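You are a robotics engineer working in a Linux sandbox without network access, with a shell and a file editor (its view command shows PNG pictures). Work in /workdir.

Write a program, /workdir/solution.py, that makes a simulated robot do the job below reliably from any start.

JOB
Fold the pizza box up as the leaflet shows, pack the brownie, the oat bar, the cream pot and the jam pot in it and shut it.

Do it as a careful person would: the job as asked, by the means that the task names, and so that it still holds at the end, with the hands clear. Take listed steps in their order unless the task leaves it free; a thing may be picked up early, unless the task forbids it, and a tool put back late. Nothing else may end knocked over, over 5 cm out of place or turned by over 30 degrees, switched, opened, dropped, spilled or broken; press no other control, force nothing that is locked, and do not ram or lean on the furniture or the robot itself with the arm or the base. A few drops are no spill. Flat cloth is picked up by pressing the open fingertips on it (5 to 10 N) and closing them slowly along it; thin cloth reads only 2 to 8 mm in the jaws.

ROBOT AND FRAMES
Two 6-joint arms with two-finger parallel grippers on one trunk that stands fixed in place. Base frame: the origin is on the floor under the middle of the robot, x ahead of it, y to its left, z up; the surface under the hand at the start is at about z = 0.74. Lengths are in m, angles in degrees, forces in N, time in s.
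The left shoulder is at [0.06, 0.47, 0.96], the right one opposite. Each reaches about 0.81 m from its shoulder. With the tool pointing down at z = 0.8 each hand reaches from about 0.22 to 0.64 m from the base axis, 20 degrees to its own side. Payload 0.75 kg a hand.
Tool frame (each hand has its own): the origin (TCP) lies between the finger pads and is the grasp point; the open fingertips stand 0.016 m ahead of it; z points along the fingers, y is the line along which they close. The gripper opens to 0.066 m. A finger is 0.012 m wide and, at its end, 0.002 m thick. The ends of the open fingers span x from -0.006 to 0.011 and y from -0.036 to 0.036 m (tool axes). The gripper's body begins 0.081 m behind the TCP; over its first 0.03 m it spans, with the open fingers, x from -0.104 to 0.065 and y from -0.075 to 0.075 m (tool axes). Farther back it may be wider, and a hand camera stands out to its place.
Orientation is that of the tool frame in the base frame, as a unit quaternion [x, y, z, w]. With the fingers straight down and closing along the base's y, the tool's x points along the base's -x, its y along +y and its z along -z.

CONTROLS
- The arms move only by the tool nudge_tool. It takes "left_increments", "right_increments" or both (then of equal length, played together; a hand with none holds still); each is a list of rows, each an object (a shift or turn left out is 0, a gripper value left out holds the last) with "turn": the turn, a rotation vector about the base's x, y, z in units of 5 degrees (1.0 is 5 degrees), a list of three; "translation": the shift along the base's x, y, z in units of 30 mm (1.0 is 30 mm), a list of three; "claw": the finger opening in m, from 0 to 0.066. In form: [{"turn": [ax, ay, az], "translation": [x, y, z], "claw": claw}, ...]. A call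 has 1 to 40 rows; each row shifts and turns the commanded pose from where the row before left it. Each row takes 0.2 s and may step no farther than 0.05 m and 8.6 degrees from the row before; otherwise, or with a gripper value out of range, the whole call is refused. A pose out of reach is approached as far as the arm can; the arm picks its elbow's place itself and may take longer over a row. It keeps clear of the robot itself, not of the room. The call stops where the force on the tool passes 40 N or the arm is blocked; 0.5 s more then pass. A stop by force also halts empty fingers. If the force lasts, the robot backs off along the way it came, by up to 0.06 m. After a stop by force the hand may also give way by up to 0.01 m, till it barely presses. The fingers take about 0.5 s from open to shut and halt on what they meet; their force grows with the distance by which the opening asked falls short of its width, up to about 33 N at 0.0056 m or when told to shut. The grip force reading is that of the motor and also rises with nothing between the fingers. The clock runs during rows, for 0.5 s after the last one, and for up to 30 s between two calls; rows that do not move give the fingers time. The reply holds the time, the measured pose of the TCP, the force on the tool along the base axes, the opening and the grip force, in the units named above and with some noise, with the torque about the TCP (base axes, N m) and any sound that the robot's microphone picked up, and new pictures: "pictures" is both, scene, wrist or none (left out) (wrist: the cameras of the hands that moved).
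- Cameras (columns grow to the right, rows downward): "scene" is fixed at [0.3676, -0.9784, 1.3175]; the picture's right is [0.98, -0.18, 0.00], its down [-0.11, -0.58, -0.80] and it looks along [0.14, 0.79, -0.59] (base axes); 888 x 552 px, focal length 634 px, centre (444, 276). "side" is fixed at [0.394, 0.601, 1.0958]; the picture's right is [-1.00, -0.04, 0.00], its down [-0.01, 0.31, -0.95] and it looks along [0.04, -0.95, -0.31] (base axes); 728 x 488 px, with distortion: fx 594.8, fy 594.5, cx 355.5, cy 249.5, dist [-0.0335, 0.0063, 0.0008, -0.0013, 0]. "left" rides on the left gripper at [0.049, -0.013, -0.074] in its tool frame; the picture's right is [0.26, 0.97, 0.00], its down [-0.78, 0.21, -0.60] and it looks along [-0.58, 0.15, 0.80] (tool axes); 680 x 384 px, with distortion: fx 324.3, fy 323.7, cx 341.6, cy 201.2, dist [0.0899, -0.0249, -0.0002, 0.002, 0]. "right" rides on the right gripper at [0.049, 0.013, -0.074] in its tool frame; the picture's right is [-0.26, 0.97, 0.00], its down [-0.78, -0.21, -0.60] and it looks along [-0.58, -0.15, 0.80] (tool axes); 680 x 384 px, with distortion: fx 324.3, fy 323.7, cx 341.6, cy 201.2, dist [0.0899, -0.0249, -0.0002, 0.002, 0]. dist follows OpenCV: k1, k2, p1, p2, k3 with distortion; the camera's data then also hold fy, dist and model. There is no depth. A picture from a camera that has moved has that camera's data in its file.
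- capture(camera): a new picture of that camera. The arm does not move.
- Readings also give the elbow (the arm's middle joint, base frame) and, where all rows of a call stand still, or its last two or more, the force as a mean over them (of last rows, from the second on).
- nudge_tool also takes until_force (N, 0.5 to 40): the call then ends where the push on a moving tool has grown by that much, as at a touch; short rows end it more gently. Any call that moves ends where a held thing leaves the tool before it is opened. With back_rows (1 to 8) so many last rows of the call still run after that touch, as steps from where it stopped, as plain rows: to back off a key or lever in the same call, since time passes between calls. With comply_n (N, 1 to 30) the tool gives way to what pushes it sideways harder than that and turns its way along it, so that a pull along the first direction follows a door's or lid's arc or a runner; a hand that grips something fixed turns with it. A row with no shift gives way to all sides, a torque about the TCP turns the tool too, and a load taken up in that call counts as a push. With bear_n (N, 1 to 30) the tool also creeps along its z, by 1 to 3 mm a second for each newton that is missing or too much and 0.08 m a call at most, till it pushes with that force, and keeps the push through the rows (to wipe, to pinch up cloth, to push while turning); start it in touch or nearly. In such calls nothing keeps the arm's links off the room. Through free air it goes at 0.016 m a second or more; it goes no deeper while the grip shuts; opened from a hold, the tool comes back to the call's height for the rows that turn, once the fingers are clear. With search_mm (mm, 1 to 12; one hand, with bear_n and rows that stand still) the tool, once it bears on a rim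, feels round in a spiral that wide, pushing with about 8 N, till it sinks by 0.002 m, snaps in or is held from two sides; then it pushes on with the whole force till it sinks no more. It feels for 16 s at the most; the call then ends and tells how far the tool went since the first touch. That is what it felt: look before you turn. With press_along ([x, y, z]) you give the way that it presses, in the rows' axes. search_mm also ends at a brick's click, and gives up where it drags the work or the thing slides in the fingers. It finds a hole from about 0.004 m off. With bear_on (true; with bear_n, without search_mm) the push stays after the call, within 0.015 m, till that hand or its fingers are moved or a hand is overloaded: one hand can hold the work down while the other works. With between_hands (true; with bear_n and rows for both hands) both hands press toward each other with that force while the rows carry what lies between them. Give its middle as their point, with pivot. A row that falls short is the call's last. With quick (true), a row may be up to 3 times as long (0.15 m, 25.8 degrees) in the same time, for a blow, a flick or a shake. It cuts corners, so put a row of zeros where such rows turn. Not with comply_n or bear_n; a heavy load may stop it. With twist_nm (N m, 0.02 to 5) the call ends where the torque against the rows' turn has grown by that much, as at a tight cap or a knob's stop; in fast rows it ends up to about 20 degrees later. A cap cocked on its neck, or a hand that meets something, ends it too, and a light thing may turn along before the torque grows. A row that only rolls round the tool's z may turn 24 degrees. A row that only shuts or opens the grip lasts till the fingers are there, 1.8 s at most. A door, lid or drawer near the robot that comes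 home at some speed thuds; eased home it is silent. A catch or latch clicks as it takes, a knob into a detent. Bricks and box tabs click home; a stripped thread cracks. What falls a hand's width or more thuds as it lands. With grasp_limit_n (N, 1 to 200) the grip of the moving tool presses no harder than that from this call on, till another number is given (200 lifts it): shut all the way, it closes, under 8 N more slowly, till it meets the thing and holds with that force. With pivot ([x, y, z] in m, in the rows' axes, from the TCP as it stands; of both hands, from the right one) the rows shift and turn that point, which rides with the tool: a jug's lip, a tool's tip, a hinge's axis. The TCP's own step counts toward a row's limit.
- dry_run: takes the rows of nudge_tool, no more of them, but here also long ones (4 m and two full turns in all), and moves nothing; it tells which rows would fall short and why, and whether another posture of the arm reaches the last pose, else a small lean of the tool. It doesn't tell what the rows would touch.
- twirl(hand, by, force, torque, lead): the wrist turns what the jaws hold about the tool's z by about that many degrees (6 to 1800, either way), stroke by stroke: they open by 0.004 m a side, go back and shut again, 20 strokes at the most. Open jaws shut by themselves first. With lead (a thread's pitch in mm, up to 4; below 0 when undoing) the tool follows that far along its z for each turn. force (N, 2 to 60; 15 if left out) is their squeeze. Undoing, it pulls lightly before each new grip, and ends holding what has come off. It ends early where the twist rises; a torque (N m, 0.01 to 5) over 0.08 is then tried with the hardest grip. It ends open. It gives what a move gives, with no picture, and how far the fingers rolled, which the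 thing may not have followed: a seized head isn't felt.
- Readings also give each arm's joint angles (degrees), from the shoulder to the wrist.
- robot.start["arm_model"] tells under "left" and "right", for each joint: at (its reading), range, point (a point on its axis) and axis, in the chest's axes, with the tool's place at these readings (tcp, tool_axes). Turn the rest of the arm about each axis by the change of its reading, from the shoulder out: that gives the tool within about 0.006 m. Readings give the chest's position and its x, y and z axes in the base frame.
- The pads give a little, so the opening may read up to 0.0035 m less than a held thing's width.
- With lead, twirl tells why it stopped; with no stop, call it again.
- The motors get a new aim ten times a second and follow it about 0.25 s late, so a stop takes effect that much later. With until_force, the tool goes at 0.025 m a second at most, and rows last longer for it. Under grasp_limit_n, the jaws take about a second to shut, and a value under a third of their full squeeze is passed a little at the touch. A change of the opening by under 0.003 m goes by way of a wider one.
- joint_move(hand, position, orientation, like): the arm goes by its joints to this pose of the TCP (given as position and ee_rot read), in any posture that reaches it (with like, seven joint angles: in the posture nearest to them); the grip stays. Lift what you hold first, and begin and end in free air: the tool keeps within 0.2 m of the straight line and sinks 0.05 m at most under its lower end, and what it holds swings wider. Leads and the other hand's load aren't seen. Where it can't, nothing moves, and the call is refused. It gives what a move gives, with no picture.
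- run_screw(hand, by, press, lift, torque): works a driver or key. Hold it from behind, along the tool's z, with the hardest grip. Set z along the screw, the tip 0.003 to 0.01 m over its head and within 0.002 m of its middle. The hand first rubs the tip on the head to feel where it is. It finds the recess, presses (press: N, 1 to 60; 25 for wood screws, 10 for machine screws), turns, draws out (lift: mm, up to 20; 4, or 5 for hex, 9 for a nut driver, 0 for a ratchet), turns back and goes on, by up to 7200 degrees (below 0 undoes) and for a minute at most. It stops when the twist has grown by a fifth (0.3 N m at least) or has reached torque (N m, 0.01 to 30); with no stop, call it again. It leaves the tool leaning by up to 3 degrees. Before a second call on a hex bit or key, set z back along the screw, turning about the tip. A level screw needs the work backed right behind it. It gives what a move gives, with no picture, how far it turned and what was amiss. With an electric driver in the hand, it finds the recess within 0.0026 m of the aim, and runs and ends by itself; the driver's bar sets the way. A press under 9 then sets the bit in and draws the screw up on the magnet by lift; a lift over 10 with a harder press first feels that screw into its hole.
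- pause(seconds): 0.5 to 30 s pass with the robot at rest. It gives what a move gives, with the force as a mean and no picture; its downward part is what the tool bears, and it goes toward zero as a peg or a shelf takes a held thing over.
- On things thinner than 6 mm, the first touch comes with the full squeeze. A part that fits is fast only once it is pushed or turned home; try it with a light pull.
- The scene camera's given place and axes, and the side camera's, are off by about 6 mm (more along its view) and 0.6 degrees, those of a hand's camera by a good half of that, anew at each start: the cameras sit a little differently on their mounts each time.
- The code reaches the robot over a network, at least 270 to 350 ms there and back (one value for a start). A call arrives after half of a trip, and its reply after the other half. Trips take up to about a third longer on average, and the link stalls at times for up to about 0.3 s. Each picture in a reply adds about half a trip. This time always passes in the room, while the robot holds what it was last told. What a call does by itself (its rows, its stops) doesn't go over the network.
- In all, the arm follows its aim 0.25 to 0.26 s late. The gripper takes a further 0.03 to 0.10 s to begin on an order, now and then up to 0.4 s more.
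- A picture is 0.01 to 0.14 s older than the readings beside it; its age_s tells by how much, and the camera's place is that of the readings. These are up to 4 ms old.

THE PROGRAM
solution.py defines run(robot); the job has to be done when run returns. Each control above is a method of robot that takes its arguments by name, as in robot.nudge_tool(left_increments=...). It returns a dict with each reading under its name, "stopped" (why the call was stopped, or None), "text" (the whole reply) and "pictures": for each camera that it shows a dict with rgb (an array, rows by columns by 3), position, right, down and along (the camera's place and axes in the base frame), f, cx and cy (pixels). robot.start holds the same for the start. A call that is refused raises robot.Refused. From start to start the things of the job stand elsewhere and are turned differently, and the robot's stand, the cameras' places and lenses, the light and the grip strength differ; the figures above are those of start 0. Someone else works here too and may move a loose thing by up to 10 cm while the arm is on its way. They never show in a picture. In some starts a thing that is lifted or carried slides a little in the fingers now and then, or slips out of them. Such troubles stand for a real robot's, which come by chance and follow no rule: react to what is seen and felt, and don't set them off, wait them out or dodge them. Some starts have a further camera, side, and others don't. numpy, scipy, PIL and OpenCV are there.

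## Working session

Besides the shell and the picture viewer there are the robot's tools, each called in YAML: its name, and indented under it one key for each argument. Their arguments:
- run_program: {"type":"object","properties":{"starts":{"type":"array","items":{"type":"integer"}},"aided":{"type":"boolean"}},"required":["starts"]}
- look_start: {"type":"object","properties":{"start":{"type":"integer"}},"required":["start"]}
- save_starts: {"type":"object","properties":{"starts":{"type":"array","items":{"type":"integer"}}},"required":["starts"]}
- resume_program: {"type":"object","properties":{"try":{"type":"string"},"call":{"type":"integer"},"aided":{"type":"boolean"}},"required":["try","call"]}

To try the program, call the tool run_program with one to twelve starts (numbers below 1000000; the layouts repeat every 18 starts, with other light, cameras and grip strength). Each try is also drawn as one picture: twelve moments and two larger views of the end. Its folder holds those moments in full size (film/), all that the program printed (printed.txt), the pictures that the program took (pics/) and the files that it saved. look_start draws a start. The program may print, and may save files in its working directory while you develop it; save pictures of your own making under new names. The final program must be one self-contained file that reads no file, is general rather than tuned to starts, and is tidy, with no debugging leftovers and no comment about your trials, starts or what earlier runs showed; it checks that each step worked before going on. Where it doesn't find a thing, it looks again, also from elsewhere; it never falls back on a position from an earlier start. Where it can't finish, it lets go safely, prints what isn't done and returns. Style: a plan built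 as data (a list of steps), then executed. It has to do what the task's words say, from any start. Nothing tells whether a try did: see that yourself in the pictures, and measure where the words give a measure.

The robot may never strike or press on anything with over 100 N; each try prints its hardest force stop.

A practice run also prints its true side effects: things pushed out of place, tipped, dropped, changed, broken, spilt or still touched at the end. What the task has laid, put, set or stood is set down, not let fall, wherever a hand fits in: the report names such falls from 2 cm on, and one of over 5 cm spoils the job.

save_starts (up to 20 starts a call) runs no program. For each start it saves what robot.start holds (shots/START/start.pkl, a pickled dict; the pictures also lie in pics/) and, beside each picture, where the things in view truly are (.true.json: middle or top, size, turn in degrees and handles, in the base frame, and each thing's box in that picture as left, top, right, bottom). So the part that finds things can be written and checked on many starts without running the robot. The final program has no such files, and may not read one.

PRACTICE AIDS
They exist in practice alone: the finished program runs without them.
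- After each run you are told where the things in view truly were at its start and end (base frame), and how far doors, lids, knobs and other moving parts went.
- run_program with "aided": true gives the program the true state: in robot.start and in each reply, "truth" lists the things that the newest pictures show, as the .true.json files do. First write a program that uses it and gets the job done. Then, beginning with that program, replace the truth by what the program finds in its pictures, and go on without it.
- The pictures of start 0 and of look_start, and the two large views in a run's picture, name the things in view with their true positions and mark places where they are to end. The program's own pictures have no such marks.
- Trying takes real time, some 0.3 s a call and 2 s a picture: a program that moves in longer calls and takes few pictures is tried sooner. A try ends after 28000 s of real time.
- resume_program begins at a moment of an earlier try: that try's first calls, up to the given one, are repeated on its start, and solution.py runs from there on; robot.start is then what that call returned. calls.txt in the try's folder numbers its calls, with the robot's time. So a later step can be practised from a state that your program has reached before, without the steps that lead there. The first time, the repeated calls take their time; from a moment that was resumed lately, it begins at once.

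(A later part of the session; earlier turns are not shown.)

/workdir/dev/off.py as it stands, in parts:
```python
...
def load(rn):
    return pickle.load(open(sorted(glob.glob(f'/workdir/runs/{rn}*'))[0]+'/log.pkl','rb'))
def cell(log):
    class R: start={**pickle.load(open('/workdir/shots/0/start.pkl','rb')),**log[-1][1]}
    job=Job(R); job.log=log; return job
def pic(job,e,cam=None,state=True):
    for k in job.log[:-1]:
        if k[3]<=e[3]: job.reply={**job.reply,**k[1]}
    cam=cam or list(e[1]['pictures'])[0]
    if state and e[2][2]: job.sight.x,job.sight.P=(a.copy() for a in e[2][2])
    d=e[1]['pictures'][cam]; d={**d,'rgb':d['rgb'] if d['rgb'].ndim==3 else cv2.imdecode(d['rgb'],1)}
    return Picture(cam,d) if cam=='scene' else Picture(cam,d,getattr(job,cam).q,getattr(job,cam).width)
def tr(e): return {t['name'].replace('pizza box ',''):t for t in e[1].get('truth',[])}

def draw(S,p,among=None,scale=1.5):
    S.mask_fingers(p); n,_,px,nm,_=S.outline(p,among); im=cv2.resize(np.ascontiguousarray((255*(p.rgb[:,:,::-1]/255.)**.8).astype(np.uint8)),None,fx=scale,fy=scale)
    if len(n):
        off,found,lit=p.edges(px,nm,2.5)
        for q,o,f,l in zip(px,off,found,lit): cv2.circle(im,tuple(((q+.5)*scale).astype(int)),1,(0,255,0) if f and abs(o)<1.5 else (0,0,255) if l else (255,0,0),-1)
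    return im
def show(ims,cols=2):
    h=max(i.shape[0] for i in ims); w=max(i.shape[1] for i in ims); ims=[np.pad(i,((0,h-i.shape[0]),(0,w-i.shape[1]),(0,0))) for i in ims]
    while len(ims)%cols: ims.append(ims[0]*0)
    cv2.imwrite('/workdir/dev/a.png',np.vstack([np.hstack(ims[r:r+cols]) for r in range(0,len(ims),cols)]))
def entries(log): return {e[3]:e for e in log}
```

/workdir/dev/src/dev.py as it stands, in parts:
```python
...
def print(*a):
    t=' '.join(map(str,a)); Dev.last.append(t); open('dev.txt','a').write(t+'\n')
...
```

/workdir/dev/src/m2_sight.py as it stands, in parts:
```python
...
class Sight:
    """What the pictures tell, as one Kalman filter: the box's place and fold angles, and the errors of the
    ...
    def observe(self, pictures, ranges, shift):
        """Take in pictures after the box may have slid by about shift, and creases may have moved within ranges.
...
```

```bash
cd /workdir/dev; grep -n "MARK" ../runs/098_start37/dev.log | tail -3; awk '/MARK.*check/{f=1} f' ../runs/098_start37/dev.log | grep -v "^[0-9]* shut_ [lr] p=.*w=[0-9.]* g=[0-9]*  *$" | cut -c1-250 | head -120
```

```text
148:MARK 806 pack cream pot t=1633
157:MARK 818 check t=1645
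312:MARK 971 shut_ t=1956
MARK 818 check t=1645
819 shut_ l p=[  12.9 -136.7   98.2] d=[  2.9  -6.7 -11.8] dr=[-1.7 -0.2  0.8] F=[ 4. -8.  2.] w=65.9 g=0   BW=40 FW=89 IW=84 LBE=88 LFE=90 LW=91 LS=90 lid=13 LF=73 RBE=86 RFE=90 RW=93 RS=90 WT=95 box=[ 397. -196.  741.] -172.0 tilt=0
821 shut_ l p=[ 11.6 -98.4  25.2] d=[ 1.6 -0.9 -1.8] dr=[ 0.3 -0.4 -0.1] F=[ 4. -9.  4.] w=0.0 g=25   BW=40 FW=89 IW=84 LBE=88 LFE=90 LW=91 LS=90 lid=13 LF=73 RBE=86 RFE=90 RW=93 RS=90 WT=95 box=[ 397. -196.  741.] -172.0 tilt=0
822 shut_ l p=[  9.7 -95.1  26. ] d=[-0.3  0.3 -1. ] dr=[-0.2  0.2  0.1] F=[  4. -10.   4.] w=0.0 g=26   BW=40 FW=89 IW=84 LBE=88 LFE=90 LW=91 LS=90 lid=13 LF=73 RBE=86 RFE=90 RW=93 RS=90 WT=95 box=[ 398. -199.  741.] -172.0 tilt=0
823 shut_ r p=[  0.9 302.9 154.9] d=[ 0.9 -1.5  6.7] dr=[ 0.9  0.2 -0.9] F=[-0.  1.  2.] w=44.0 g=0   BW=40 FW=89 IW=84 LBE=88 LFE=90 LW=91 LS=90 lid=13 LF=73 RBE=86 RFE=90 RW=93 RS=90 WT=95 box=[ 398. -200.  741.] -172.0 tilt=0
824 shut_ r p=[  1.6 250.8 110.6] d=[ 1.6 -1.   0.5] dr=[ 0.3  0.1 -0.1] F=[-1.  2.  4.] w=44.0 g=0   BW=40 FW=89 IW=84 LBE=88 LFE=90 LW=91 LS=90 lid=13 LF=73 RBE=86 RFE=90 RW=93 RS=90 WT=95 box=[ 398. -200.  741.] -172.0 tilt=0
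826 shut_ r p=[ -0.7 -18.2  87.4] d=[-0.7  2.2 -0.6] dr=[ 0.3 -0.1  0.8] F=[4. 3. 3.] w=44.0 g=0   BW=40 FW=89 IW=84 LBE=88 LFE=90 LW=91 LS=90 lid=69 LF=73 RBE=86 RFE=90 RW=93 RS=90 WT=95 box=[ 398. -200.  741.] -172.0 tilt=0
827 shut_ r p=[ -0.2 -19.6  85.6] d=[-0.2  0.8 -2.3] dr=[ 0.6 -0.1 -0.2] F=[-7. -1. -1.] w=43.9 g=0   BW=40 FW=89 IW=84 LBE=88 LFE=90 LW=91 LS=90 lid=70 LF=73 RBE=86 RFE=90 RW=93 RS=90 WT=95 box=[ 398. -200.  741.] -172.0 tilt=0
828 shut_ r p=[  0.5 -19.8  85.5] d=[ 0.5  0.7 -2.4] dr=[ 0.5 -0.2 -0.3] F=[-8. -3. -3.] w=44.2 g=0   BW=40 FW=89 IW=84 LBE=88 LFE=90 LW=91 LS=90 lid=70 LF=73 RBE=86 RFE=90 RW=93 RS=90 WT=95 box=[ 398. -200.  741.] -172.0 tilt=0
829 shut_ r p=[  2.7 -20.3  86.2] d=[ 2.7  0.1 -1.8] dr=[-0.2 -0.5  0.2] F=[-3. -1. -4.] w=44.2 g=0   BW=40 FW=89 IW=84 LBE=88 LFE=90 LW=91 LS=90 lid=70 LF=73 RBE=86 RFE=90 RW=93 RS=90 WT=95 box=[ 398. -200.  741.] -172.0 tilt=0
830 shut_ l p=[  8.5 -77.3 105.5] d=[-1.5  1.3 -0.5] dr=[-0.1  0.  -0.2] F=[  7. -16.  -0.] w=28.0 g=0   BW=40 FW=89 IW=84 LBE=88 LFE=90 LW=91 LS=90 lid=70 LF=73 RBE=86 RFE=90 RW=93 RS=90 WT=95 box=[ 398. -200.  741.] -172.0 tilt=0
831 shut_ l p=[ 10.3 -74.7 103.8] d=[0.3 0.8 0.8] dr=[-0.1  0.2  0. ] F=[  6. -15.   0.] w=28.0 g=0   BW=40 FW=89 IW=84 LBE=88 LFE=90 LW=91 LS=90 lid=70 LF=73 RBE=86 RFE=90 RW=93 RS=90 WT=95 box=[ 398. -200.  741.] -172.0 tilt=0
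832 shut_ l p=[  9.1 -73.2  94.2] d=[-0.9  0.3  2.2] dr=[0.  0.3 0.1] F=[ 1. -5.  2.] w=28.0 g=0   BW=40 FW=89 IW=84 LBE=88 LFE=90 LW=91 LS=90 lid=70 LF=75 RBE=86 RFE=90 RW=93 RS=90 WT=95 box=[ 398. -200.  741.] -172.0 tilt=0
833 shut_ l p=[ 10.1 -74.4  90. ] d=[ 0.1 -0.8 -2. ] dr=[ 0.3 -0.3 -0.2] F=[-1.  4.  2.] w=28.1 g=0   BW=40 FW=89 IW=84 LBE=88 LFE=90 LW=91 LS=90 lid=71 LF=76 RBE=86 RFE=90 RW=93 RS=90 WT=95 box=[ 398. -200.  741.] -172.0 tilt=0
834 shut_ l p=[  9.8 -73.6  91.1] d=[-0.2 -0.1 -0.9] dr=[-0.1 -0.1  0.3] F=[  7. -16.   0.] w=28.0 g=0   BW=40 FW=89 IW=84 LBE=88 LFE=90 LW=91 LS=90 lid=71 LF=74 RBE=86 RFE=90 RW=93 RS=90 WT=95 box=[ 398. -200.  741.] -172.0 tilt=0
835 shut_ r p=[ -0.  119.8  12.6] d=[-0.  -1.6  6.6] dr=[-0.8  0.5  0.7] F=[-1.  0.  2.] w=44.0 g=0   BW=90 FW=89 IW=84 LBE=90 LFE=90 LW=91 LS=90 lid=71 LF=75 RBE=90 RFE=90 RW=93 RS=90 WT=95 box=[ 398. -200.  741.] -172.0 tilt=0
836 shut_ r p=[ -0.7 106.    2.5] d=[-0.7  0.6 -1.5] dr=[0.2 0.1 0. ] F=[6. 4. 2.] w=43.9 g=0   BW=90 FW=89 IW=84 LBE=90 LFE=90 LW=91 LS=90 lid=71 LF=76 RBE=90 RFE=90 RW=93 RS=90 WT=95 box=[ 398. -200.  741.] -172.0 tilt=0
837 shut_ r p=[  1.7 106.    2.7] d=[ 1.7  0.6 -1.3] dr=[ 0.3 -0.6 -0.1] F=[ 2.  1. -3.] w=44.0 g=0   BW=90 FW=89 IW=84 LBE=90 LFE=90 LW=91 LS=90 lid=71 LF=76 RBE=90 RFE=90 RW=93 RS=90 WT=95 box=[ 398. -200.  741.] -172.0 tilt=0
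838 shut_ r p=[  0.3 105.3   2.4] d=[ 0.3 -0.1 -1.6] dr=[-0.2 -0.  -0.1] F=[-8. -1. -3.] w=44.0 g=0   BW=90 FW=89 IW=84 LBE=90 LFE=90 LW=91 LS=90 lid=71 LF=77 RBE=90 RFE=90 RW=93 RS=90 WT=95 box=[ 398. -200.  741.] -172.0 tilt=0
839 shut_ r p=[  1.6 106.1  -0.5] d=[ 1.6  0.7 -0.5] dr=[ 0.3 -0.1  0.1] F=[-3.  2. 18.] w=43.9 g=0   BW=90 FW=89 IW=84 LBE=90 LFE=90 LW=91 LS=90 lid=70 LF=77 RBE=90 RFE=90 RW=93 RS=90 WT=95 box=[ 398. -200.  741.] -172.0 tilt=0
840 shut_ l p=[ 11.1 -78.4  78.1] d=[ 1.1 -0.8 -6.9] dr=[-0.7 -0.3  0.1] F=[-7. 15. -2.] w=28.1 g=0   BW=91 FW=89 IW=84 LBE=90 LFE=90 LW=91 LS=90 lid=75 LF=73 RBE=90 RFE=90 RW=93 RS=90 WT=95 box=[ 398. -200.  741.] -172.0 tilt=0
841 shut_ l p=[  9.8 -79.   80.1] d=[-0.2 -1.5 -4.9] dr=[-0.5 -0.3  0.1] F=[ 0.  2. -5.] w=28.0 g=0   BW=91 FW=89 IW=84 LBE=90 LFE=90 LW=91 LS=90 lid=74 LF=73 RBE=90 RFE=90 RW=93 RS=90 WT=95 box=[ 398. -200.  741.] -172.0 tilt=0
842 shut_ l p=[  9.3 -78.7  81.9] d=[-0.7 -1.2 -3.1] dr=[-0.3  0.1 -0.3] F=[ 0. -0. -4.] w=28.0 g=0   BW=91 FW=89 IW=84 LBE=90 LFE=90 LW=91 LS=90 lid=74 LF=73 RBE=90 RFE=90 RW=93 RS=90 WT=95 box=[ 398. -200.  741.] -172.0 tilt=0
843 shut_ l p=[  9.5 -77.5  85.3] d=[-0.5  0.   0.3] dr=[ 0.1 -0.2  0.1] F=[-0.  1. -4.] w=28.0 g=0   BW=90 FW=89 IW=84 LBE=90 LFE=90 LW=91 LS=90 lid=73 LF=73 RBE=90 RFE=90 RW=93 RS=90 WT=95 box=[ 398. -200.  741.] -172.0 tilt=0
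844 shut_ l p=[  9.  -72.4  90.8] d=[-1.   3.1 14.8] dr=[ 1.2  0.4 -0.1] F=[  7. -15.   1.] w=28.1 g=0   BW=90 FW=89 IW=84 LBE=90 LFE=90 LW=91 LS=90 lid=70 LF=79 RBE=90 RFE=90 RW=93 RS=90 WT=95 box=[ 398. -200.  741.] -172.0 tilt=0
845 shut_ l p=[ 11.1 -76.4  77.6] d=[ 1.1 -0.8  1.6] dr=[0.1 0.5 0. ] F=[-2.  5.  3.] w=28.1 g=1   BW=90 FW=89 IW=84 LBE=90 LFE=90 LW=91 LS=90 lid=75 LF=74 RBE=90 RFE=90 RW=93 RS=90 WT=95 box=[ 398. -200.  741.] -172.0 tilt=0
846 shut_ l p=[ 11.3 -75.4  74.6] d=[ 1.3  0.1 -1.4] dr=[-0.1 -0.   0.1] F=[  6. -15.   2.] w=28.2 g=1   BW=90 FW=89 IW=84 LBE=90 LFE=90 LW=91 LS=90 lid=76 LF=76 RBE=90 RFE=90 RW=93 RS=90 WT=95 box=[ 398. -200.  741.] -172.0 tilt=0
847 shut_ l p=[  9.4 -74.9  77. ] d=[-0.6  0.6  0.9] dr=[ 0.2 -0.2 -0.1] F=[ 3. -4.  1.] w=28.1 g=0   BW=90 FW=89 IW=84 LBE=90 LFE=90 LW=91 LS=90 lid=75 LF=78 RBE=90 RFE=90 RW=93 RS=90 WT=95 box=[ 398. -200.  741.] -172.0 tilt=0
848 shut_ l p=[  9.1 -75.4  68.7] d=[-0.9  0.1  2.7] dr=[ 0.2 -0.2  0.1] F=[-2.  3.  5.] w=28.2 g=0   BW=90 FW=89 IW=84 LBE=90 LFE=90 LW=91 LS=90 lid=78 LF=78 RBE=90 RFE=90 RW=93 RS=90 WT=95 box=[ 398. -200.  741.] -172.0 tilt=0
849 shut_ l p=[  8.8 -74.9  68.4] d=[-1.2  0.6  2.3] dr=[0.4 0.2 0.1] F=[-3.  2. 13.] w=28.2 g=1   BW=90 FW=90 IW=84 LBE=90 LFE=90 LW=91 LS=90 lid=78 LF=78 RBE=90 RFE=90 RW=93 RS=90 WT=95 box=[ 398. -200.  741.] -172.0 tilt=0
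850 shut_ l p=[  8.8 -74.8  68.5] d=[-1.2  0.7  2.4] dr=[0.4 0.2 0.1] F=[ 1. -8. 10.] w=28.2 g=1   BW=90 FW=90 IW=84 LBE=90 LFE=90 LW=91 LS=90 lid=78 LF=78 RBE=90 RFE=90 RW=93 RS=90 WT=95 box=[ 398. -200.  741.] -172.0 tilt=0
851 shut_ l p=[  8.8 -75.   68.5] d=[-1.2  0.5  2.4] dr=[0.2 0.4 0. ] F=[  4. -13.   6.] w=28.3 g=1   BW=90 FW=89 IW=84 LBE=90 LFE=90 LW=91 LS=90 lid=78 LF=78 RBE=90 RFE=90 RW=93 RS=90 WT=95 box=[ 398. -200.  741.] -172.0 tilt=0
852 shut_ l p=[  8.7 -74.8  68.4] d=[-1.3  1.8 10.9] dr=[ 0.7  0.3 -0.1] F=[-0. -5. 14.] w=28.3 g=1   BW=90 FW=90 IW=84 LBE=90 LFE=90 LW=91 LS=90 lid=78 LF=78 RBE=90 RFE=90 RW=93 RS=90 WT=95 box=[ 398. -200.  741.] -172.0 tilt=0
853 shut_ l p=[  8.5 -74.4  68.4] d=[-1.5  2.1 10.9] dr=[0.9 0.1 0.4] F=[-2. -4. 23.] w=28.2 g=1   BW=90 FW=91 IW=85 LBE=90 LFE=91 LW=91 LS=90 lid=78 LF=80 RBE=90 RFE=91 RW=93 RS=90 WT=94 box=[ 398. -200.  741.] -172.0 tilt=0
854 shut_ l p=[  8.4 -74.3  68.4] d=[-1.6  2.2 10.9] dr=[1.  0.3 0.3] F=[  3. -18.  29.] w=28.2 g=0   BW=90 FW=91 IW=85 LBE=90 LFE=91 LW=91 LS=90 lid=78 LF=80 RBE=90 RFE=91 RW=93 RS=90 WT=94 box=[ 398. -200.  741.] -172.0 tilt=0
855 shut_ l p=[  8.3 -74.   68.5] d=[-1.7  2.5 10.9] dr=[ 0.7  0.3 -0.1] F=[-4.  5.  6.] w=28.6 g=2 stopped in row 2 (left hand): the force on the tool passed its limit at 40 N (th  BW=91 FW=91 IW=85 LBE=90 LFE=91 LW=91 LS=90 lid=78 LF=80 RBE=90 RFE=
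856 shut_ l p=[ 10.3 -80.   66.8] d=[0.3 3.5 9.3] dr=[1.3 0.1 0.3] F=[-5. 15.  3.] w=28.7 g=3   BW=91 FW=89 IW=85 LBE=90 LFE=90 LW=91 LS=90 lid=79 LF=74 RBE=90 RFE=90 RW=93 RS=90 WT=94 box=[ 399. -200.  741.] -172.0 tilt=0
857 shut_ l p=[  9.8 -84.8  55.4] d=[-0.2 -1.3 -2.1] dr=[-0.6 -0.1  0. ] F=[ 2. -2.  4.] w=28.2 g=0   BW=91 FW=89 IW=85 LBE=90 LFE=90 LW=91 LS=90 lid=83 LF=58 RBE=90 RFE=90 RW=93 RS=90 WT=94 box=[ 399. -200.  741.] -172.0 tilt=0
858 shut_ l p=[  9.8 -85.1  52.3] d=[-0.2 -1.6 -5.2] dr=[-0.4 -0.   0.1] F=[-5. 14. -1.] w=28.3 g=2   BW=91 FW=89 IW=85 LBE=90 LFE=90 LW=91 LS=90 lid=84 LF=53 RBE=90 RFE=90 RW=93 RS=90 WT=94 box=[ 399. -200.  741.] -172.0 tilt=0
859 shut_ l p=[ 10.2 -85.4  52.6] d=[ 0.2 -1.9 -4.9] dr=[-0.4 -0.3 -0.3] F=[ 1. -5. -2.] w=28.1 g=0   BW=91 FW=89 IW=85 LBE=90 LFE=90 LW=91 LS=90 lid=84 LF=53 RBE=90 RFE=90 RW=93 RS=90 WT=94 box=[ 399. -200.  741.] -172.0 tilt=0
860 shut_ r p=[ -9.6 103.   13. ] d=[-9.6 -2.4 10. ] dr=[-0.2  1.8 -0.1] F=[ 1. -1. -5.] w=44.0 g=0   BW=91 FW=89 IW=85 LBE=90 LFE=90 LW=91 LS=90 lid=84 LF=54 RBE=90 RFE=90 RW=93 RS=90 WT=94 box=[ 399. -200.  741.] -172.0 tilt=0
861 shut_ r p=[-17.6 192.9 141.5] d=[-17.6  -2.5  11.5] dr=[-0.8  2.4 -0.7] F=[-0. -0. -4.] w=44.0 g=0   BW=91 FW=89 IW=85 LBE=90 LFE=90 LW=91 LS=90 lid=84 LF=56 RBE=90 RFE=90 RW=93 RS=90 WT=94 box=[ 399. -200.  741.] -172.0 tilt=0
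  share 862 shut_ 1.00 BW=91 FW=89 IW=85 LBE=90 LFE=90 LW=91 LS=90 lid=84 LF=57 RBE=90 RFE=90 RW=93 RS=90 WT=94 box=[ 399. -200.  741.] -172.0 tilt=0
FLAPIN 862 False BW=91 FW=89 IW=85 LBE=90 LFE=90 LW=91 LS=90 lid=84 LF=57 RBE=90 RFE=90 RW=93 RS=90 WT=94 box=[ 399. -200.  741.] -172.0 tilt=0
863 shut_ l p=[  11.  -147.3  128.7] d=[ 1.   2.7 -1.3] dr=[-0.5 -0.4  0. ] F=[-5. 10. -3.] w=66.0 g=0   BW=48 FW=89 IW=85 LBE=90 LFE=90 LW=91 LS=90 lid=48 LF=62 RBE=90 RFE=90 RW=93 RS=90 WT=94 box=[ 399. -200.  741.] -172.0 tilt=0
864 shut_ l p=[ -66.1 -718.   256.7] d=[-1.9  3.7 17.3] dr=[ 2.5  0.  -1. ] F=[-7. -0.  2.] w=66.0 g=0   BW=48 FW=89 IW=85 LBE=88 LFE=90 LW=91 LS=90 lid=48 LF=62 RBE=86 RFE=90 RW=93 RS=90 WT=94 box=[ 399. -200.  741.] -172.0 tilt=0
865 shut_ r p=[ 68.5 -19.3 245.2] d=[-1.  -0.8  6.2] dr=[-0.7 -1.3  0.1] F=[-2. -0.  3.] w=66.0 g=0   BW=48 FW=89 IW=85 LBE=88 LFE=90 LW=91 LS=90 lid=48 LF=62 RBE=86 RFE=90 RW=93 RS=90 WT=94 box=[ 399. -200.  741.] -172.0 tilt=0
  spot 866 shut_ r brownie 30 0.77 [ 432. -241.  744.] e=[-0.3 -6.8] eyaw=-1 z=755 tilt=0 inbox=[-27.  41.]
  see 867 shut_  BW=44/48 lid=52/48 box=[ 402. -207.  187.] e=[ 3.1 -7.3] t=1744
868 shut_ l p=[  11.8 -133.8  101.3] d=[ 1.8 -3.8 -8.7] dr=[-1.9 -0.2  0.4] F=[ 5. -8.  2.] w=66.0 g=0   BW=48 FW=89 IW=85 LBE=88 LFE=90 LW=91 LS=90 lid=48 LF=62 RBE=86 RFE=90 RW=93 RS=90 WT=94 box=[ 399. -200.  741.] -172.0 tilt=0
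870 shut_ l p=[  12.3 -101.1   24.6] d=[ 2.3 -3.6 -2.4] dr=[-0.1 -0.2 -0. ] F=[ 3. -9.  3.] w=0.0 g=23   BW=48 FW=89 IW=85 LBE=88 LFE=90 LW=91 LS=90 lid=48 LF=62 RBE=86 RFE=90 RW=93 RS=90 WT=94 box=[ 399. -200.  741.] -172.0 tilt=0
871 shut_ l p=[  8.4 -95.3  26.7] d=[-1.6  0.1 -0.3] dr=[0.1 0.  0.3] F=[ 3. -9.  3.] w=0.0 g=23   BW=48 FW=89 IW=85 LBE=88 LFE=90 LW=91 LS=90 lid=48 LF=62 RBE=86 RFE=90 RW=93 RS=90 WT=94 box=[ 400. -201.  741.] -172.0 tilt=0
872 shut_ l p=[  9.6 -95.2  26.6] d=[-0.4  0.2 -0.4] dr=[-0.   0.1  0.2] F=[ 1. -5.  1.] w=0.0 g=23   BW=48 FW=89 IW=85 LBE=88 LFE=90 LW=91 LS=90 lid=48 LF=62 RBE=86 RFE=90 RW=93 RS=90 WT=94 box=[ 400. -201.  741.] -172.0 tilt=0
873 shut_ r p=[  1.6 139.9 255.9] d=[1.6 0.4 0.3] dr=[ 1.1 -0.4 -0.3] F=[-1. -0.  3.] w=44.0 g=0   BW=48 FW=89 IW=85 LBE=88 LFE=90 LW=91 LS=90 lid=48 LF=62 RBE=86 RFE=90 RW=93 RS=90 WT=94 box=[ 400. -202.  741.] -172.0 tilt=0
874 shut_ r p=[  1.7 128.9 191.4] d=[ 1.7  0.1 -0.1] dr=[-0.  -0.2  0.1] F=[-1.  1.  3.] w=44.0 g=0   BW=48 FW=89 IW=85 LBE=88 LFE=90 LW=91 LS=90 lid=48 LF=62 RBE=86 RFE=90 RW=93 RS=90 WT=94 box=[ 400. -202.  741.] -172.0 tilt=0
875 shut_ r p=[-12.   10.4 169.8] d=[-12.   30.8  81.8] dr=[-8.2  2.9 -0.9] F=[-2.  1.  0.] w=45.0 g=0 stopped in row 20 (right hand): the force on the tool passed its limit at 46 N (  BW=48 FW=90 IW=85 LBE=88 LFE=90 LW=89 LS=90 lid=62 LF=62 RBE=86 R
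876 shut_ r p=[-16.6   6.3 168.8] d=[-16.6  26.7  80.8] dr=[-6.8  4.4 -2.3] F=[3. 3. 3.] w=48.0 g=1 stopped in row 3 (right hand): the force on the tool passed its limit at 53 N (t  BW=48 FW=90 IW=86 LBE=88 LFE=90 LW=88 LS=90 lid=62 LF=62 RBE=86 RFE=
877 shut_ r p=[-18.6   1.4 166.3] d=[-18.6  21.8  78.3] dr=[-5.6  5.3 -3.1] F=[-3.  0.  3.] w=44.2 g=0 stopped in row 3 (right hand): the force on the tool passed its limit at 51 N (t  BW=48 FW=90 IW=86 LBE=88 LFE=90 LW=89 LS=90 lid=61 LF=62 RBE=86 R
878 shut_ r p=[-21.7  -3.2 164.3] d=[-21.7  17.3  76.3] dr=[-5.2  6.1 -3.6] F=[-1.  1.  2.] w=44.2 g=0 stopped in row 4 (right hand): the force on the tool passed its limit at 58 N (t  BW=48 FW=91 IW=86 LBE=88 LFE=90 LW=89 LS=90 lid=61 LF=62 RBE=86 R
879 shut_ l p=[ -2.5 -82.2 104.8] d=[-12.5  -3.7  -1.2] dr=[-0.4  0.4  0. ] F=[  6. -14.  -0.] w=28.0 g=0   BW=48 FW=89 IW=86 LBE=88 LFE=90 LW=89 LS=90 lid=60 LF=62 RBE=86 RFE=90 RW=90 RS=90 WT=93 box=[ 418. -192.  741.] -168.0 tilt=0
880 shut_ l p=[  9.5 -75.3 104.3] d=[-0.5  0.2  1.2] dr=[0.1 0.3 0.1] F=[-2.  4.  3.] w=28.0 g=0   BW=48 FW=89 IW=86 LBE=88 LFE=90 LW=89 LS=90 lid=60 LF=62 RBE=86 RFE=90 RW=90 RS=90 WT=93 box=[ 418. -192.  741.] -168.0 tilt=0
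881 shut_ l p=[ 10.1 -75.2 103. ] d=[ 0.1  0.4 -0. ] dr=[ 0.1 -0.   0.2] F=[ 1. -2.  2.] w=28.0 g=0   BW=48 FW=89 IW=86 LBE=88 LFE=90 LW=89 LS=90 lid=60 LF=62 RBE=86 RFE=90 RW=90 RS=90 WT=93 box=[ 418. -192.  741.] -168.0 tilt=0
882 shut_ l p=[ 11.5 -74.8  90.6] d=[ 1.5 -1.2 -1.4] dr=[-0.4 -0.2 -0.2] F=[  6. -14.   0.] w=28.0 g=0   BW=48 FW=89 IW=86 LBE=88 LFE=90 LW=89 LS=90 lid=60 LF=62 RBE=86 RFE=90 RW=90 RS=90 WT=93 box=[ 418. -192.  741.] -168.0 tilt=0
883 shut_ l p=[ 10.  -72.1  93.1] d=[0.  1.4 1.1] dr=[ 0.2  0.1 -0.1] F=[  7. -15.   1.] w=28.0 g=0   BW=48 FW=89 IW=86 LBE=88 LFE=90 LW=89 LS=90 lid=60 LF=62 RBE=86 RFE=90 RW=90 RS=90 WT=93 box=[ 418. -192.  741.] -168.0 tilt=0
884 shut_ l p=[ 11.1 -75.   87.2] d=[ 1.1 -1.5 -4.8] dr=[-0.3 -0.2 -0.2] F=[-5. 11.  0.] w=28.0 g=0   BW=48 FW=89 IW=86 LBE=88 LFE=90 LW=89 LS=90 lid=60 LF=62 RBE=86 RFE=90 RW=90 RS=90 WT=93 box=[ 418. -192.  741.] -168.0 tilt=0
885 shut_ r p=[  4.1 121.    7.9] d=[ 4.1 -0.4  1.9] dr=[-0.2 -0.5  0.8] F=[-1.  1.  2.] w=44.2 g=0   BW=52 FW=89 IW=86 LBE=88 LFE=90 LW=89 LS=90 lid=70 LF=62 RBE=87 RFE=90 RW=90 RS=90 WT=93 box=[ 418. -188.  741.] -168.0 tilt=0
886 shut_ r p=[  0.4 106.9   3.8] d=[ 0.4  1.5 -0.2] dr=[-0.1  0.  -0.3] F=[7. 3. 3.] w=44.2 g=0   BW=54 FW=89 IW=86 LBE=88 LFE=90 LW=89 LS=90 lid=69 LF=62 RBE=87 RFE=90 RW=90 RS=90 WT=93 box=[ 422. -175.  741.] -170.0 tilt=0
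887 shut_ r p=[ -0.7 106.2   3.6] d=[-0.7  0.8 -0.4] dr=[ 0.1 -0.   0. ] F=[7. 3. 2.] w=44.2 g=0   BW=54 FW=89 IW=86 LBE=88 LFE=90 LW=89 LS=90 lid=69 LF=62 RBE=88 RFE=90 RW=90 RS=90 WT=93 box=[ 422. -174.  741.] -170.0 tilt=0
888 shut_ r p=[  1.2 106.6  -0.5] d=[ 1.2  1.2 -0.5] dr=[ 0.2  0.1 -0.2] F=[-6.  2. 27.] w=44.0 g=0   BW=54 FW=89 IW=86 LBE=88 LFE=90 LW=89 LS=90 lid=68 LF=62 RBE=87 RFE=90 RW=90 RS=90 WT=93 box=[ 421. -171.  741.] -170.0 tilt=0
889 shut_ l p=[  7.3 -68.9  88.4] d=[-2.7 -0.4  3.4] dr=[0.5 0.1 0.5] F=[  8. -17.  -0.] w=28.0 g=0   BW=54 FW=89 IW=86 LBE=88 LFE=90 LW=89 LS=90 lid=68 LF=62 RBE=87 RFE=90 RW=90 RS=90 WT=93 box=[ 421. -171.  741.] -170.0 tilt=0
890 shut_ l p=[ 10.1 -68.1  85.4] d=[0.1 0.5 0.3] dr=[-0.  -0.1 -0. ] F=[  5. -11.   0.] w=28.0 g=0   BW=54 FW=89 IW=86 LBE=88 LFE=90 LW=89 LS=90 lid=68 LF=62 RBE=87 RFE=90 RW=90 RS=90 WT=93 box=[ 421. -171.  741.] -170.0 tilt=0
891 shut_ l p=[ 10.3 -67.4  75.7] d=[ 0.3 -0.9 -0.3] dr=[-0.4 -0.2 -0.3] F=[  5. -14.   2.] w=28.0 g=0   BW=54 FW=89 IW=86 LBE=88 LFE=90 LW=89 LS=90 lid=68 LF=62 RBE=87 RFE=90 RW=90 RS=90 WT=93 box=[ 421. -171.  741.] -170.0 tilt=0
892 shut_ l p=[ 10.3 -66.   67.9] d=[0.3 0.5 1.9] dr=[0.2 0.2 0.1] F=[-2.  4.  4.] w=28.0 g=0   BW=54 FW=89 IW=86 LBE=88 LFE=90 LW=89 LS=90 lid=68 LF=62 RBE=87 RFE=90 RW=90 RS=90 WT=93 box=[ 421. -171.  741.] -170.0 tilt=0
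893 shut_ l p=[ 11.5 -65.8  65.3] d=[ 1.5  0.7 -0.8] dr=[ 0.2 -0.1  0.1] F=[  6. -14.   2.] w=28.0 g=0   BW=54 FW=89 IW=86 LBE=88 LFE=90 LW=89 LS=90 lid=68 LF=62 RBE=87 RFE=90 RW=90 RS=90 WT=93 box=[ 421. -171.  741.] -170.0 tilt=0
894 shut_ l p=[  8.5 -67.3  65.6] d=[-1.5 -0.7 -0.4] dr=[-0.3 -0.1 -0.1] F=[  8. -16.   1.] w=28.0 g=0   BW=54 FW=89 IW=86 LBE=88 LFE=90 LW=89 LS=90 lid=68 LF=62 RBE=87 RFE=90 RW=90 RS=90 WT=93 box=[ 421. -171.  741.] -170.0 tilt=0
895 shut_ l p=[ 10.2 -67.4  61.6] d=[ 0.2 -0.9 -4.4] dr=[-0.2  0.1  0.1] F=[-5. 12. -2.] w=28.0 g=0   BW=54 FW=89 IW=86 LBE=88 LFE=90 LW=89 LS=90 lid=68 LF=62 RBE=87 RFE=90 RW=90 RS=90 WT=93 box=[ 421. -171.  741.] -170.0 tilt=0
896 shut_ l p=[ 10.9 -67.2  60.4] d=[0.9 0.4 2.9] dr=[0.1 0.  0.1] F=[-2.  3.  1.] w=28.0 g=0   BW=54 FW=89 IW=86 LBE=88 LFE=90 LW=89 LS=90 lid=68 LF=62 RBE=87 RFE=90 RW=90 RS=90 WT=93 box=[ 421. -171.  741.] -170.0 tilt=0
897 shut_ l p=[  9.4 -68.5  56.9] d=[-0.6 -1.  -0.6] dr=[-0.1 -0.  -0.1] F=[  6. -11.   2.] w=28.0 g=0   BW=54 FW=89 IW=86 LBE=88 LFE=90 LW=89 LS=90 lid=68 LF=62 RBE=87 RFE=90 RW=90 RS=90 WT=93 box=[ 421. -171.  741.] -170.0 tilt=0
898 shut_ l p=[  7.5 -66.1  58.4] d=[-2.5  1.4  0.9] dr=[0.5 0.2 0.4] F=[ 1. -3.  1.] w=28.0 g=0   BW=54 FW=89 IW=86 LBE=88 LFE=90 LW=89 LS=90 lid=68 LF=62 RBE=87 RFE=90 RW=90 RS=90 WT=93 box=[ 421. -171.  741.] -170.0 tilt=0
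899 shut_ l p=[ 12.  -67.5  55.8] d=[ 2.  -0.  -1.7] dr=[-0.2 -0.1  0. ] F=[-5.  9. -1.] w=28.0 g=0   BW=54 FW=89 IW=86 LBE=88 LFE=90 LW=89 LS=90 lid=68 LF=62 RBE=87 RFE=90 RW=90 RS=90 WT=93 box=[ 421. -171.  741.] -170.0 tilt=0
900 shut_ l p=[ 11.  -76.4  48. ] d=[ 1.  -1.9 -9.5] dr=[-0.9 -0.5 -0.1] F=[-8. 16. -4.] w=28.0 g=0   BW=54 FW=89 IW=86 LBE=88 LFE=90 LW=89 LS=90 lid=68 LF=62 RBE=87 RFE=90 RW=90 RS=90 WT=93 box=[ 421. -171.  741.] -170.0 tilt=0
901 shut_ l p=[  9.2 -74.6  56.7] d=[-0.8 -0.1 -0.9] dr=[-0.2 -0.  -0.2] F=[-5. 11. -5.] w=28.0 g=0   BW=54 FW=89 IW=86 LBE=88 LFE=90 LW=89 LS=90 lid=68 LF=62 RBE=87 RFE=90 RW=90 RS=90 WT=93 box=[ 421. -171.  741.] -170.0 tilt=0
902 shut_ r p=[  4.5 105.5  -0.2] d=[ 4.5  0.1 -3.2] dr=[ 0.1 -0.5 -0.3] F=[-1. -0. -4.] w=44.2 g=0   BW=55 FW=89 IW=86 LBE=88 LFE=90 LW=89 LS=90 lid=68 LF=62 RBE=87 RFE=90 RW=90 RS=90 WT=93 box=[ 421. -171.  741.] -170.0 tilt=0
903 shut_ r p=[ -0.9 193.8 125. ] d=[-0.9 -1.6 -5. ] dr=[-0.2 -0.4  0.1] F=[-0. -0. -5.] w=44.2 g=0   BW=55 FW=89 IW=86 LBE=88 LFE=90 LW=89 LS=90 lid=48 LF=62 RBE=87 RFE=90 RW=90 RS=90 WT=93 box=[ 421. -171.  741.] -170.0 tilt=0
  share 904 shut_ 0.95 BW=55 FW=89 IW=86 LBE=88 LFE=90 LW=89 LS=90 lid=48 LF=62 RBE=87 RFE=90 RW=90 RS=90 WT=93 box=[ 421. -171.  741.] -170.0 tilt=0
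FLAPIN 904 False BW=55 FW=89 IW=86 LBE=88 LFE=90 LW=89 LS=90 lid=48 LF=62 RBE=87 RFE=90 RW=90 RS=90 WT=93 box=[ 421. -171.  741.] -170.0 tilt=0
905 shut_ l p=[   8.5 -146.6  140.8] d=[-1.5  3.4 10.8] dr=[ 0.9 -0.1  0.1] F=[-7. 10. -2.] w=66.0 g=0   BW=36 FW=89 IW=86 LBE=88 LFE=90 LW=89 LS=90 lid=48 LF=62 RBE=87 RFE=90 RW=90 RS=90 WT=93 box=[ 421. -171.  741.] -170.0 tilt=0
906 shut_ l p=[ -62.3 -719.   253.4] d=[ 0.8  5.3 14. ] dr=[ 2.2 -0.1 -0.8] F=[-7.  0.  1.] w=66.0 g=0   BW=36 FW=89 IW=86 LBE=88 LFE=90 LW=89 LS=90 lid=48 LF=62 RBE=86 RFE=90 RW=90 RS=90 WT=93 box=[ 421. -171.  741.] -170.0 tilt=0
907 shut_ r p=[ 68.2 -19.7 243.4] d=[-1.3 -1.2  4.4] dr=[-0.7 -0.9  0. ] F=[-1.  0.  3.] w=66.0 g=0   BW=36 FW=89 IW=86 LBE=88 LFE=90 LW=89 LS=90 lid=48 LF=62 RBE=86 RFE=90 RW=90 RS=90 WT=93 box=[ 421. -171.  741.] -170.0 tilt=0
  spot 908 shut_ r brownie 30 0.71 [ 454. -213.  744.] e=[-1.3 -6.8] eyaw=-2 z=755 tilt=0 inbox=[-51.  13.]
  see 909 shut_  BW=30/36 lid=53/48 LF=68/62 box=[ 424. -179.  189.] e=[ 3.2 -7.7] t=1830
910 shut_ l p=[  11.9 -135.7  104. ] d=[ 1.9 -5.7 -6. ] dr=[-1.6 -0.   0.5] F=[ 4. -7.  2.] w=66.0 g=0   BW=36 FW=89 IW=86 LBE=88 LFE=90 LW=89 LS=90 lid=48 LF=62 RBE=86 RFE=90 RW=90 RS=90 WT=93 box=[ 421. -171.  741.] -170.0 tilt=0
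912 shut_ l p=[  9.7 -98.9  23.7] d=[-0.3 -1.4 -3.3] dr=[-0.1 -0.2 -0.1] F=[ 4. -8.  4.] w=0.0 g=26   BW=36 FW=89 IW=86 LBE=88 LFE=90 LW=89 LS=90 lid=48 LF=62 RBE=86 RFE=90 RW=90 RS=90 WT=93 box=[ 421. -171.  741.] -170.0 tilt=0
913 shut_ l p=[  9.9 -94.7  25.8] d=[-0.1  0.7 -1.2] dr=[-0.1  0.2  0.1] F=[ 3. -6.  4.] w=0.0 g=26   BW=36 FW=89 IW=86 LBE=88 LFE=90 LW=89 LS=90 lid=48 LF=62 RBE=86 RFE=90 RW=90 RS=90 WT=93 box=[ 421. -173.  741.] -170.0 tilt=0
914 shut_ l p=[ 10.  -95.6  26.2] d=[ 0.  -0.2 -0.8] dr=[ 0.  -0.3 -0.2] F=[-3.  8. -3.] w=0.0 g=25   BW=36 FW=89 IW=86 LBE=88 LFE=90 LW=89 LS=90 lid=48 LF=62 RBE=86 RFE=90 RW=90 RS=90 WT=93 box=[ 421. -173.  741.] -170.0 tilt=0
915 shut_ r p=[  0.3 197.  237.4] d=[ 0.3 -0.2 -0.1] dr=[ 0.8 -0.7 -0.4] F=[-0.  0.  3.] w=44.0 g=0   BW=36 FW=89 IW=86 LBE=88 LFE=90 LW=89 LS=90 lid=48 LF=62 RBE=86 RFE=90 RW=90 RS=90 WT=93 box=[ 421. -173.  741.] -170.0 tilt=0
916 shut_ r p=[  1.7 171.4 177.4] d=[ 1.7 -0.5 -0.1] dr=[0.1 0.1 0. ] F=[-1.  1.  3.] w=44.0 g=0   BW=36 FW=89 IW=86 LBE=88 LFE=90 LW=89 LS=90 lid=48 LF=62 RBE=86 RFE=90 RW=90 RS=90 WT=93 box=[ 421. -173.  741.] -170.0 tilt=0
917 shut_ r p=[-15.3  13.4 175. ] d=[-15.3  33.8  87. ] dr=[-8.1  3.3 -1.7] F=[-2. -0.  2.] w=45.1 g=0 stopped in row 25 (right hand): the force on the tool passed its limit at 40 N (  BW=36 FW=90 IW=86 LBE=88 LFE=90 LW=87 LS=90 lid=66 LF=62 RBE=86 R
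918 shut_ r p=[-19.1  10.2 174.2] d=[-19.1  30.6  86.3] dr=[-7.2  4.6 -2.8] F=[-2.  1.  2.] w=45.4 g=0 stopped in row 3 (right hand): the force on the tool passed its limit at 58 N (t  BW=36 FW=90 IW=86 LBE=88 LFE=90 LW=86 LS=90 lid=66 LF=62 RBE=86 R
919 shut_ r p=[-22.5   7.4 173.6] d=[-22.5  27.8  85.6] dr=[-6.3  5.6 -3.8] F=[-2.  0.  2.] w=45.4 g=0 stopped in row 4 (right hand): the force on the tool passed its limit at 55 N (t  BW=36 FW=90 IW=87 LBE=88 LFE=90 LW=85 LS=90 lid=65 LF=62 RBE=86 R
920 shut_ r p=[-24.2   4.3 172.7] d=[-24.2  24.7  84.7] dr=[-5.4  6.2 -4.4] F=[-2.  1.  4.] w=45.4 g=0 stopped in row 4 (right hand): the force on the tool passed its limit at 50 N (t  BW=36 FW=90 IW=87 LBE=88 LFE=90 LW=84 LS=90 lid=64 LF=62 RBE=86 R
921 shut_ l p=[ -2.3 -86.6 100.9] d=[-12.3  -8.   -5.1] dr=[-0.8  0.6  0.4] F=[  6. -13.   1.] w=28.0 g=0   BW=36 FW=89 IW=87 LBE=88 LFE=90 LW=84 LS=90 lid=64 LF=62 RBE=86 RFE=90 RW=84 RS=89 WT=92 box=[ 440. -161.  741.] -165.0 tilt=0
922 shut_ l p=[ 10.  -74.4 102.3] d=[ 0.   1.2 -0.7] dr=[-0.1 -0.1 -0.1] F=[  6. -14.   1.] w=28.0 g=0   BW=36 FW=89 IW=87 LBE=88 LFE=90 LW=84 LS=90 lid=63 LF=62 RBE=86 RFE=90 RW=84 RS=89 WT=92 box=[ 440. -161.  741.] -165.0 tilt=0
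923 shut_ l p=[ 10.5 -75.2  99.2] d=[ 0.5  0.3 -3.9] dr=[-0.3 -0.2  0.5] F=[-6. 12. -1.] w=28.0 g=0   BW=36 FW=89 IW=87 LBE=88 LFE=90 LW=84 LS=90 lid=63 LF=62 RBE=86 RFE=90 RW=84 RS=89 WT=92 box=[ 440. -161.  741.] -165.0 tilt=0
924 shut_ l p=[ 10.  -75.7  99.4] d=[ 0.  -0.1 -3.6] dr=[-0.1 -0.2 -0.1] F=[-6. 13. -2.] w=28.0 g=0   BW=36 FW=89 IW=87 LBE=88 LFE=90 LW=84 LS=90 lid=63 LF=62 RBE=86 RFE=90 RW=84 RS=89 WT=92 box=[ 440. -161.  741.] -165.0 tilt=0
925 shut_ l p=[  9.1 -72.9 100.2] d=[-0.9  0.7  8.2] dr=[ 0.6  0.8 -0.1] F=[ 2. -7.  1.] w=28.0 g=0   BW=36 FW=89 IW=87 LBE=88 LFE=90 LW=84 LS=90 lid=63 LF=62 RBE=86 RFE=90 RW=84 RS=89 WT=92 box=[ 440. -161.  741.] -165.0 tilt=0
926 shut_ l p=[ 11.7 -74.5  91.6] d=[ 1.7 -0.9 -0.4] dr=[-0.3 -0.1 -0.3] F=[  6. -14.   2.] w=28.0 g=0   BW=36 FW=89 IW=87 LBE=88 LFE=90 LW=84 LS=90 lid=63 LF=62 RBE=86 RFE=90 RW=84 RS=89 WT=92 box=[ 440. -161.  741.] -165.0 tilt=0
927 shut_ l p=[ 10.2 -73.3  92.2] d=[0.2 0.2 0.1] dr=[ 0.1 -0.5  0.3] F=[  6. -12.   1.] w=28.0 g=0   BW=36 FW=89 IW=87 LBE=88 LFE=90 LW=84 LS=90 lid=63 LF=62 RBE=86 RFE=90 RW=84 RS=89 WT=92 box=[ 440. -161.  741.] -165.0 tilt=0
928 shut_ r p=[-15.5 115.6  70.6] d=[-15.5  -5.8  64.6] dr=[-2.   5.5  2.3] F=[-3. -1.  4.] w=45.2 g=0 stopped in row 16 (right hand): the force on the tool passed its limit at 49 N (  FW=89 IW=87 LBE=88 LFE=90 LW=85 LS=90 lid=102 LF=111 RBE=86 RFE=9
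929 shut_ r p=[-25.8 108.6  70.3] d=[-25.8   3.2  66.3] dr=[-1.4  7.2  1.8] F=[-5. -1.  4.] w=45.2 g=0 stopped in row 4 (right hand): the force on the tool passed its limit at 49 N (t  FW=89 IW=87 LBE=88 LFE=90 LW=85 LS=90 lid=102 LF=111 RBE=86 RFE=9
930 shut_ r p=[-27.8 107.9  70.1] d=[-27.8   2.5  66.1] dr=[-1.4  7.7  1.8] F=[1. 1. 6.] w=45.4 g=0 stopped in row 4 (right hand): the force on the tool passed its limit at 46 N (t  FW=89 IW=87 LBE=88 LFE=90 LW=85 LS=90 lid=102 LF=111 RBE=87 RFE=90 R
931 shut_ r p=[-28.5 107.3  69.9] d=[-28.5   1.9  65.9] dr=[-1.4  7.9  1.1] F=[0. 0. 6.] w=45.2 g=0 stopped in row 4 (right hand): the force on the tool passed its limit at 48 N (t  FW=89 IW=87 LBE=88 LFE=90 LW=85 LS=90 lid=102 LF=111 RBE=87 RFE=90 R
932 shut_ r p=[-31.2 107.   69.7] d=[-31.2   1.6  69.7] dr=[-1.5  8.8  1.2] F=[-0.  2.  8.] w=45.2 g=0 stopped in row 4 (right hand): the force on the tool passed its limit at 47 N (t  FW=89 IW=87 LBE=88 LFE=90 LW=85 LS=90 lid=102 LF=112 RBE=87 RFE=9
933 shut_ l p=[ 10.  -68.2  91. ] d=[0.  0.3 6. ] dr=[ 0.2  0.7 -0.4] F=[  6. -14.   2.] w=28.0 g=0   FW=89 IW=87 LBE=88 LFE=90 LW=85 LS=90 lid=102 LF=111 RBE=86 RFE=90 RW=85 RS=89 WT=92 box=[ 462. -146.  741.] -171.0 tilt=0
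934 shut_ l p=[ 10.9 -68.   86.5] d=[0.9 0.5 1.5] dr=[-0.1  0.2 -0.2] F=[  6. -14.   1.] w=28.0 g=0   FW=89 IW=87 LBE=88 LFE=90 LW=85 LS=90 lid=102 LF=111 RBE=86 RFE=90 RW=85 RS=89 WT=92 box=[ 462. -146.  741.] -171.0 tilt=0
935 shut_ l p=[  8.1 -69.2  84. ] d=[-1.9 -0.6 -1.1] dr=[ 0.  -0.2  0.4] F=[0. 1. 2.] w=28.0 g=0   FW=89 IW=87 LBE=88 LFE=90 LW=85 LS=90 lid=102 LF=110 RBE=86 RFE=90 RW=85 RS=89 WT=92 box=[ 462. -146.  741.] -171.0 tilt=0
936 shut_ l p=[  9.3 -69.3  83.2] d=[-0.7 -0.7 -1.8] dr=[-0.1 -0.2  0. ] F=[ 2. -5.  0.] w=28.0 g=0   FW=89 IW=87 LBE=88 LFE=90 LW=85 LS=90 lid=102 LF=110 RBE=86 RFE=90 RW=85 RS=89 WT=92 box=[ 462. -146.  741.] -171.0 tilt=0
937 shut_ l p=[ 11.2 -66.8  78.1] d=[ 1.2 -0.2  2.1] dr=[-0.1  0.1 -0.2] F=[  5. -13.   2.] w=28.0 g=0   FW=89 IW=87 LBE=88 LFE=90 LW=85 LS=90 lid=102 LF=110 RBE=86 RFE=90 RW=85 RS=89 WT=92 box=[ 462. -146.  741.] -171.0 tilt=0
938 shut_ l p=[ 11.  -65.3  77.6] d=[1.  1.3 1.5] dr=[ 0.4 -0.1 -0.2] F=[ 1. -4.  1.] w=28.0 g=0   FW=89 IW=87 LBE=88 LFE=90 LW=85 LS=90 lid=102 LF=110 RBE=86 RFE=90 RW=85 RS=89 WT=92 box=[ 462. -146.  741.] -171.0 tilt=0
939 shut_ l p=[  9.5 -65.   77. ] d=[-0.5  1.6  0.9] dr=[0.4 0.3 0.1] F=[-2.  5.  2.] w=28.0 g=0   FW=89 IW=87 LBE=88 LFE=90 LW=85 LS=90 lid=102 LF=109 RBE=86 RFE=90 RW=85 RS=89 WT=92 box=[ 462. -146.  741.] -171.0 tilt=0
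```

```bash
cd /workdir/dev; cat off.py; cat > t40.py <<'E'
from off import *
rn='098_start42'; n=413
log=load(rn); job=cell(log); E=entries(log); S=job.sight
ps=[pic(job,E[n-1]),pic(job,E[n],state=False)]
pic(job,E[n-1])
print(S['box'], tr(E[n-1])['pizza box']['centre'], np.sqrt(np.diag(S.P))[:4], S.angles)
ranges={'right side':(74,96)}
u0=Sight.update
def up(self,p,among=None,least=.5,others=()):
    r=u0(self,p,among,least,others); print(p.camera,r,self.match,self.shown,self['box']); return r
Sight.update=up
ims=[draw(S,p) for p in ps]
print(S.observe(ps,ranges,6))
ims+=[draw(S,p) for p in ps]
show(ims)
E
python3 t40.py
```

```text
import sys,pickle,glob,time
exec(''.join(open(f).read() for f in sorted(glob.glob('/workdir/dev/src/m*.py'))+['/workdir/dev/x.py']))
np.set_printoptions(precision=1,suppress=True,linewidth=200)
def load(rn):
    return pickle.load(open(sorted(glob.glob(f'/workdir/runs/{rn}*'))[0]+'/log.pkl','rb'))
def cell(log):
    class R: start={**pickle.load(open('/workdir/shots/0/start.pkl','rb')),**log[-1][1]}
    job=Job(R); job.log=log; return job
def pic(job,e,cam=None,state=True):
    for k in job.log[:-1]:
        if k[3]<=e[3]: job.reply={**job.reply,**k[1]}
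    cam=cam or list(e[1]['pictures'])[0]
    if state and e[2][2]: job.sight.x,job.sight.P=(a.copy() for a in e[2][2])
    d=e[1]['pictures'][cam]; d={**d,'rgb':d['rgb'] if d['rgb'].ndim==3 else cv2.imdecode(d['rgb'],1)}
    return Picture(cam,d) if cam=='scene' else Picture(cam,d,getattr(job,cam).q,getattr(job,cam).width)
def tr(e): return {t['name'].replace('pizza box ',''):t for t in e[1].get('truth',[])}

def draw(S,p,among=None,scale=1.5):
    S.mask_fingers(p); n,_,px,nm,_=S.outline(p,among); im=cv2.resize(np.ascontiguousarray((255*(p.rgb[:,:,::-1]/255.)**.8).astype(np.uint8)),None,fx=scale,fy=scale)
    if len(n):
        off,found,lit=p.edges(px,nm,2.5)
        for q,o,f,l in zip(px,off,found,lit): cv2.circle(im,tuple(((q+.5)*scale).astype(int)),1,(0,255,0) if f and abs(o)<1.5 else (0,0,255) if l else (255,0,0),-1)
    return im
def show(ims,cols=2):
    h=max(i.shape[0] for i in ims); w=max(i.shape[1] for i in ims); ims=[np.pad(i,((0,h-i.shape[0]),(0,w-i.shape[1]),(0,0))) for i in ims]
    while len(ims)%cols: ims.append(ims[0]*0)
    cv2.imwrite('/workdir/dev/a.png',np.vstack([np.hstack(ims[r:r+cols]) for r in range(0,len(ims),cols)]))
def entries(log): return {e[3]:e for e in log}
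[ 395.  -293.8  739.6  169.8] [0.393, -0.291, 0.741] [3.6 3.7 1.8 0.3] {'floor': np.float64(0.0), 'front wall': np.float64(57.072087412530344), 'wall top': np.float64(53.535258667981076), 'inner wall': np.float64(1.6232612080090214), 'back wall': np.float64(-0.0006344832416811876), 'lid': np.float64(-0.0006043656325559921), 'lid flap': np.float64(6.127238487104689e-05), 'right side': np.float64(78.15508435674644), 'right front ear': np.float64(80.2258211697986), 'right back ear': np.float64(87.22167108100399), 'right lid wing': np.float64(0.00015767277678126014), 'right tab': np.float64(-5.25804261488806e-05), 'left side': np.float64(74.2247815539526), 'left front ear': np.float64(76.95950417468593), 'left back ear': np.float64(88.10416043890373), 'left lid wing': np.float64(0.00024385273710936768), 'left tab': np.float64(-1.954248089841073e-05)}
scene True (np.float64(0.5654761904761905), np.int64(151), np.float64(0.09427300911574137)) 168.0 [ 393.7 -310.7  739.6  169.4]
right False (np.float64(0.21951219512195122), np.int64(9), np.float64(0.0)) 41.0 [ 393.7 -310.7  739.6  169.4]
scene True (np.float64(0.5350678733031674), np.int64(152), np.float64(0.08583451524309442)) 176.8 [ 393.9 -312.9  739.6  169.3]
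right False (np.float64(0.3170731707317073), np.int64(26), np.float64(0.0)) 82.0 [ 393.9 -312.9  739.6  169.3]
True
```

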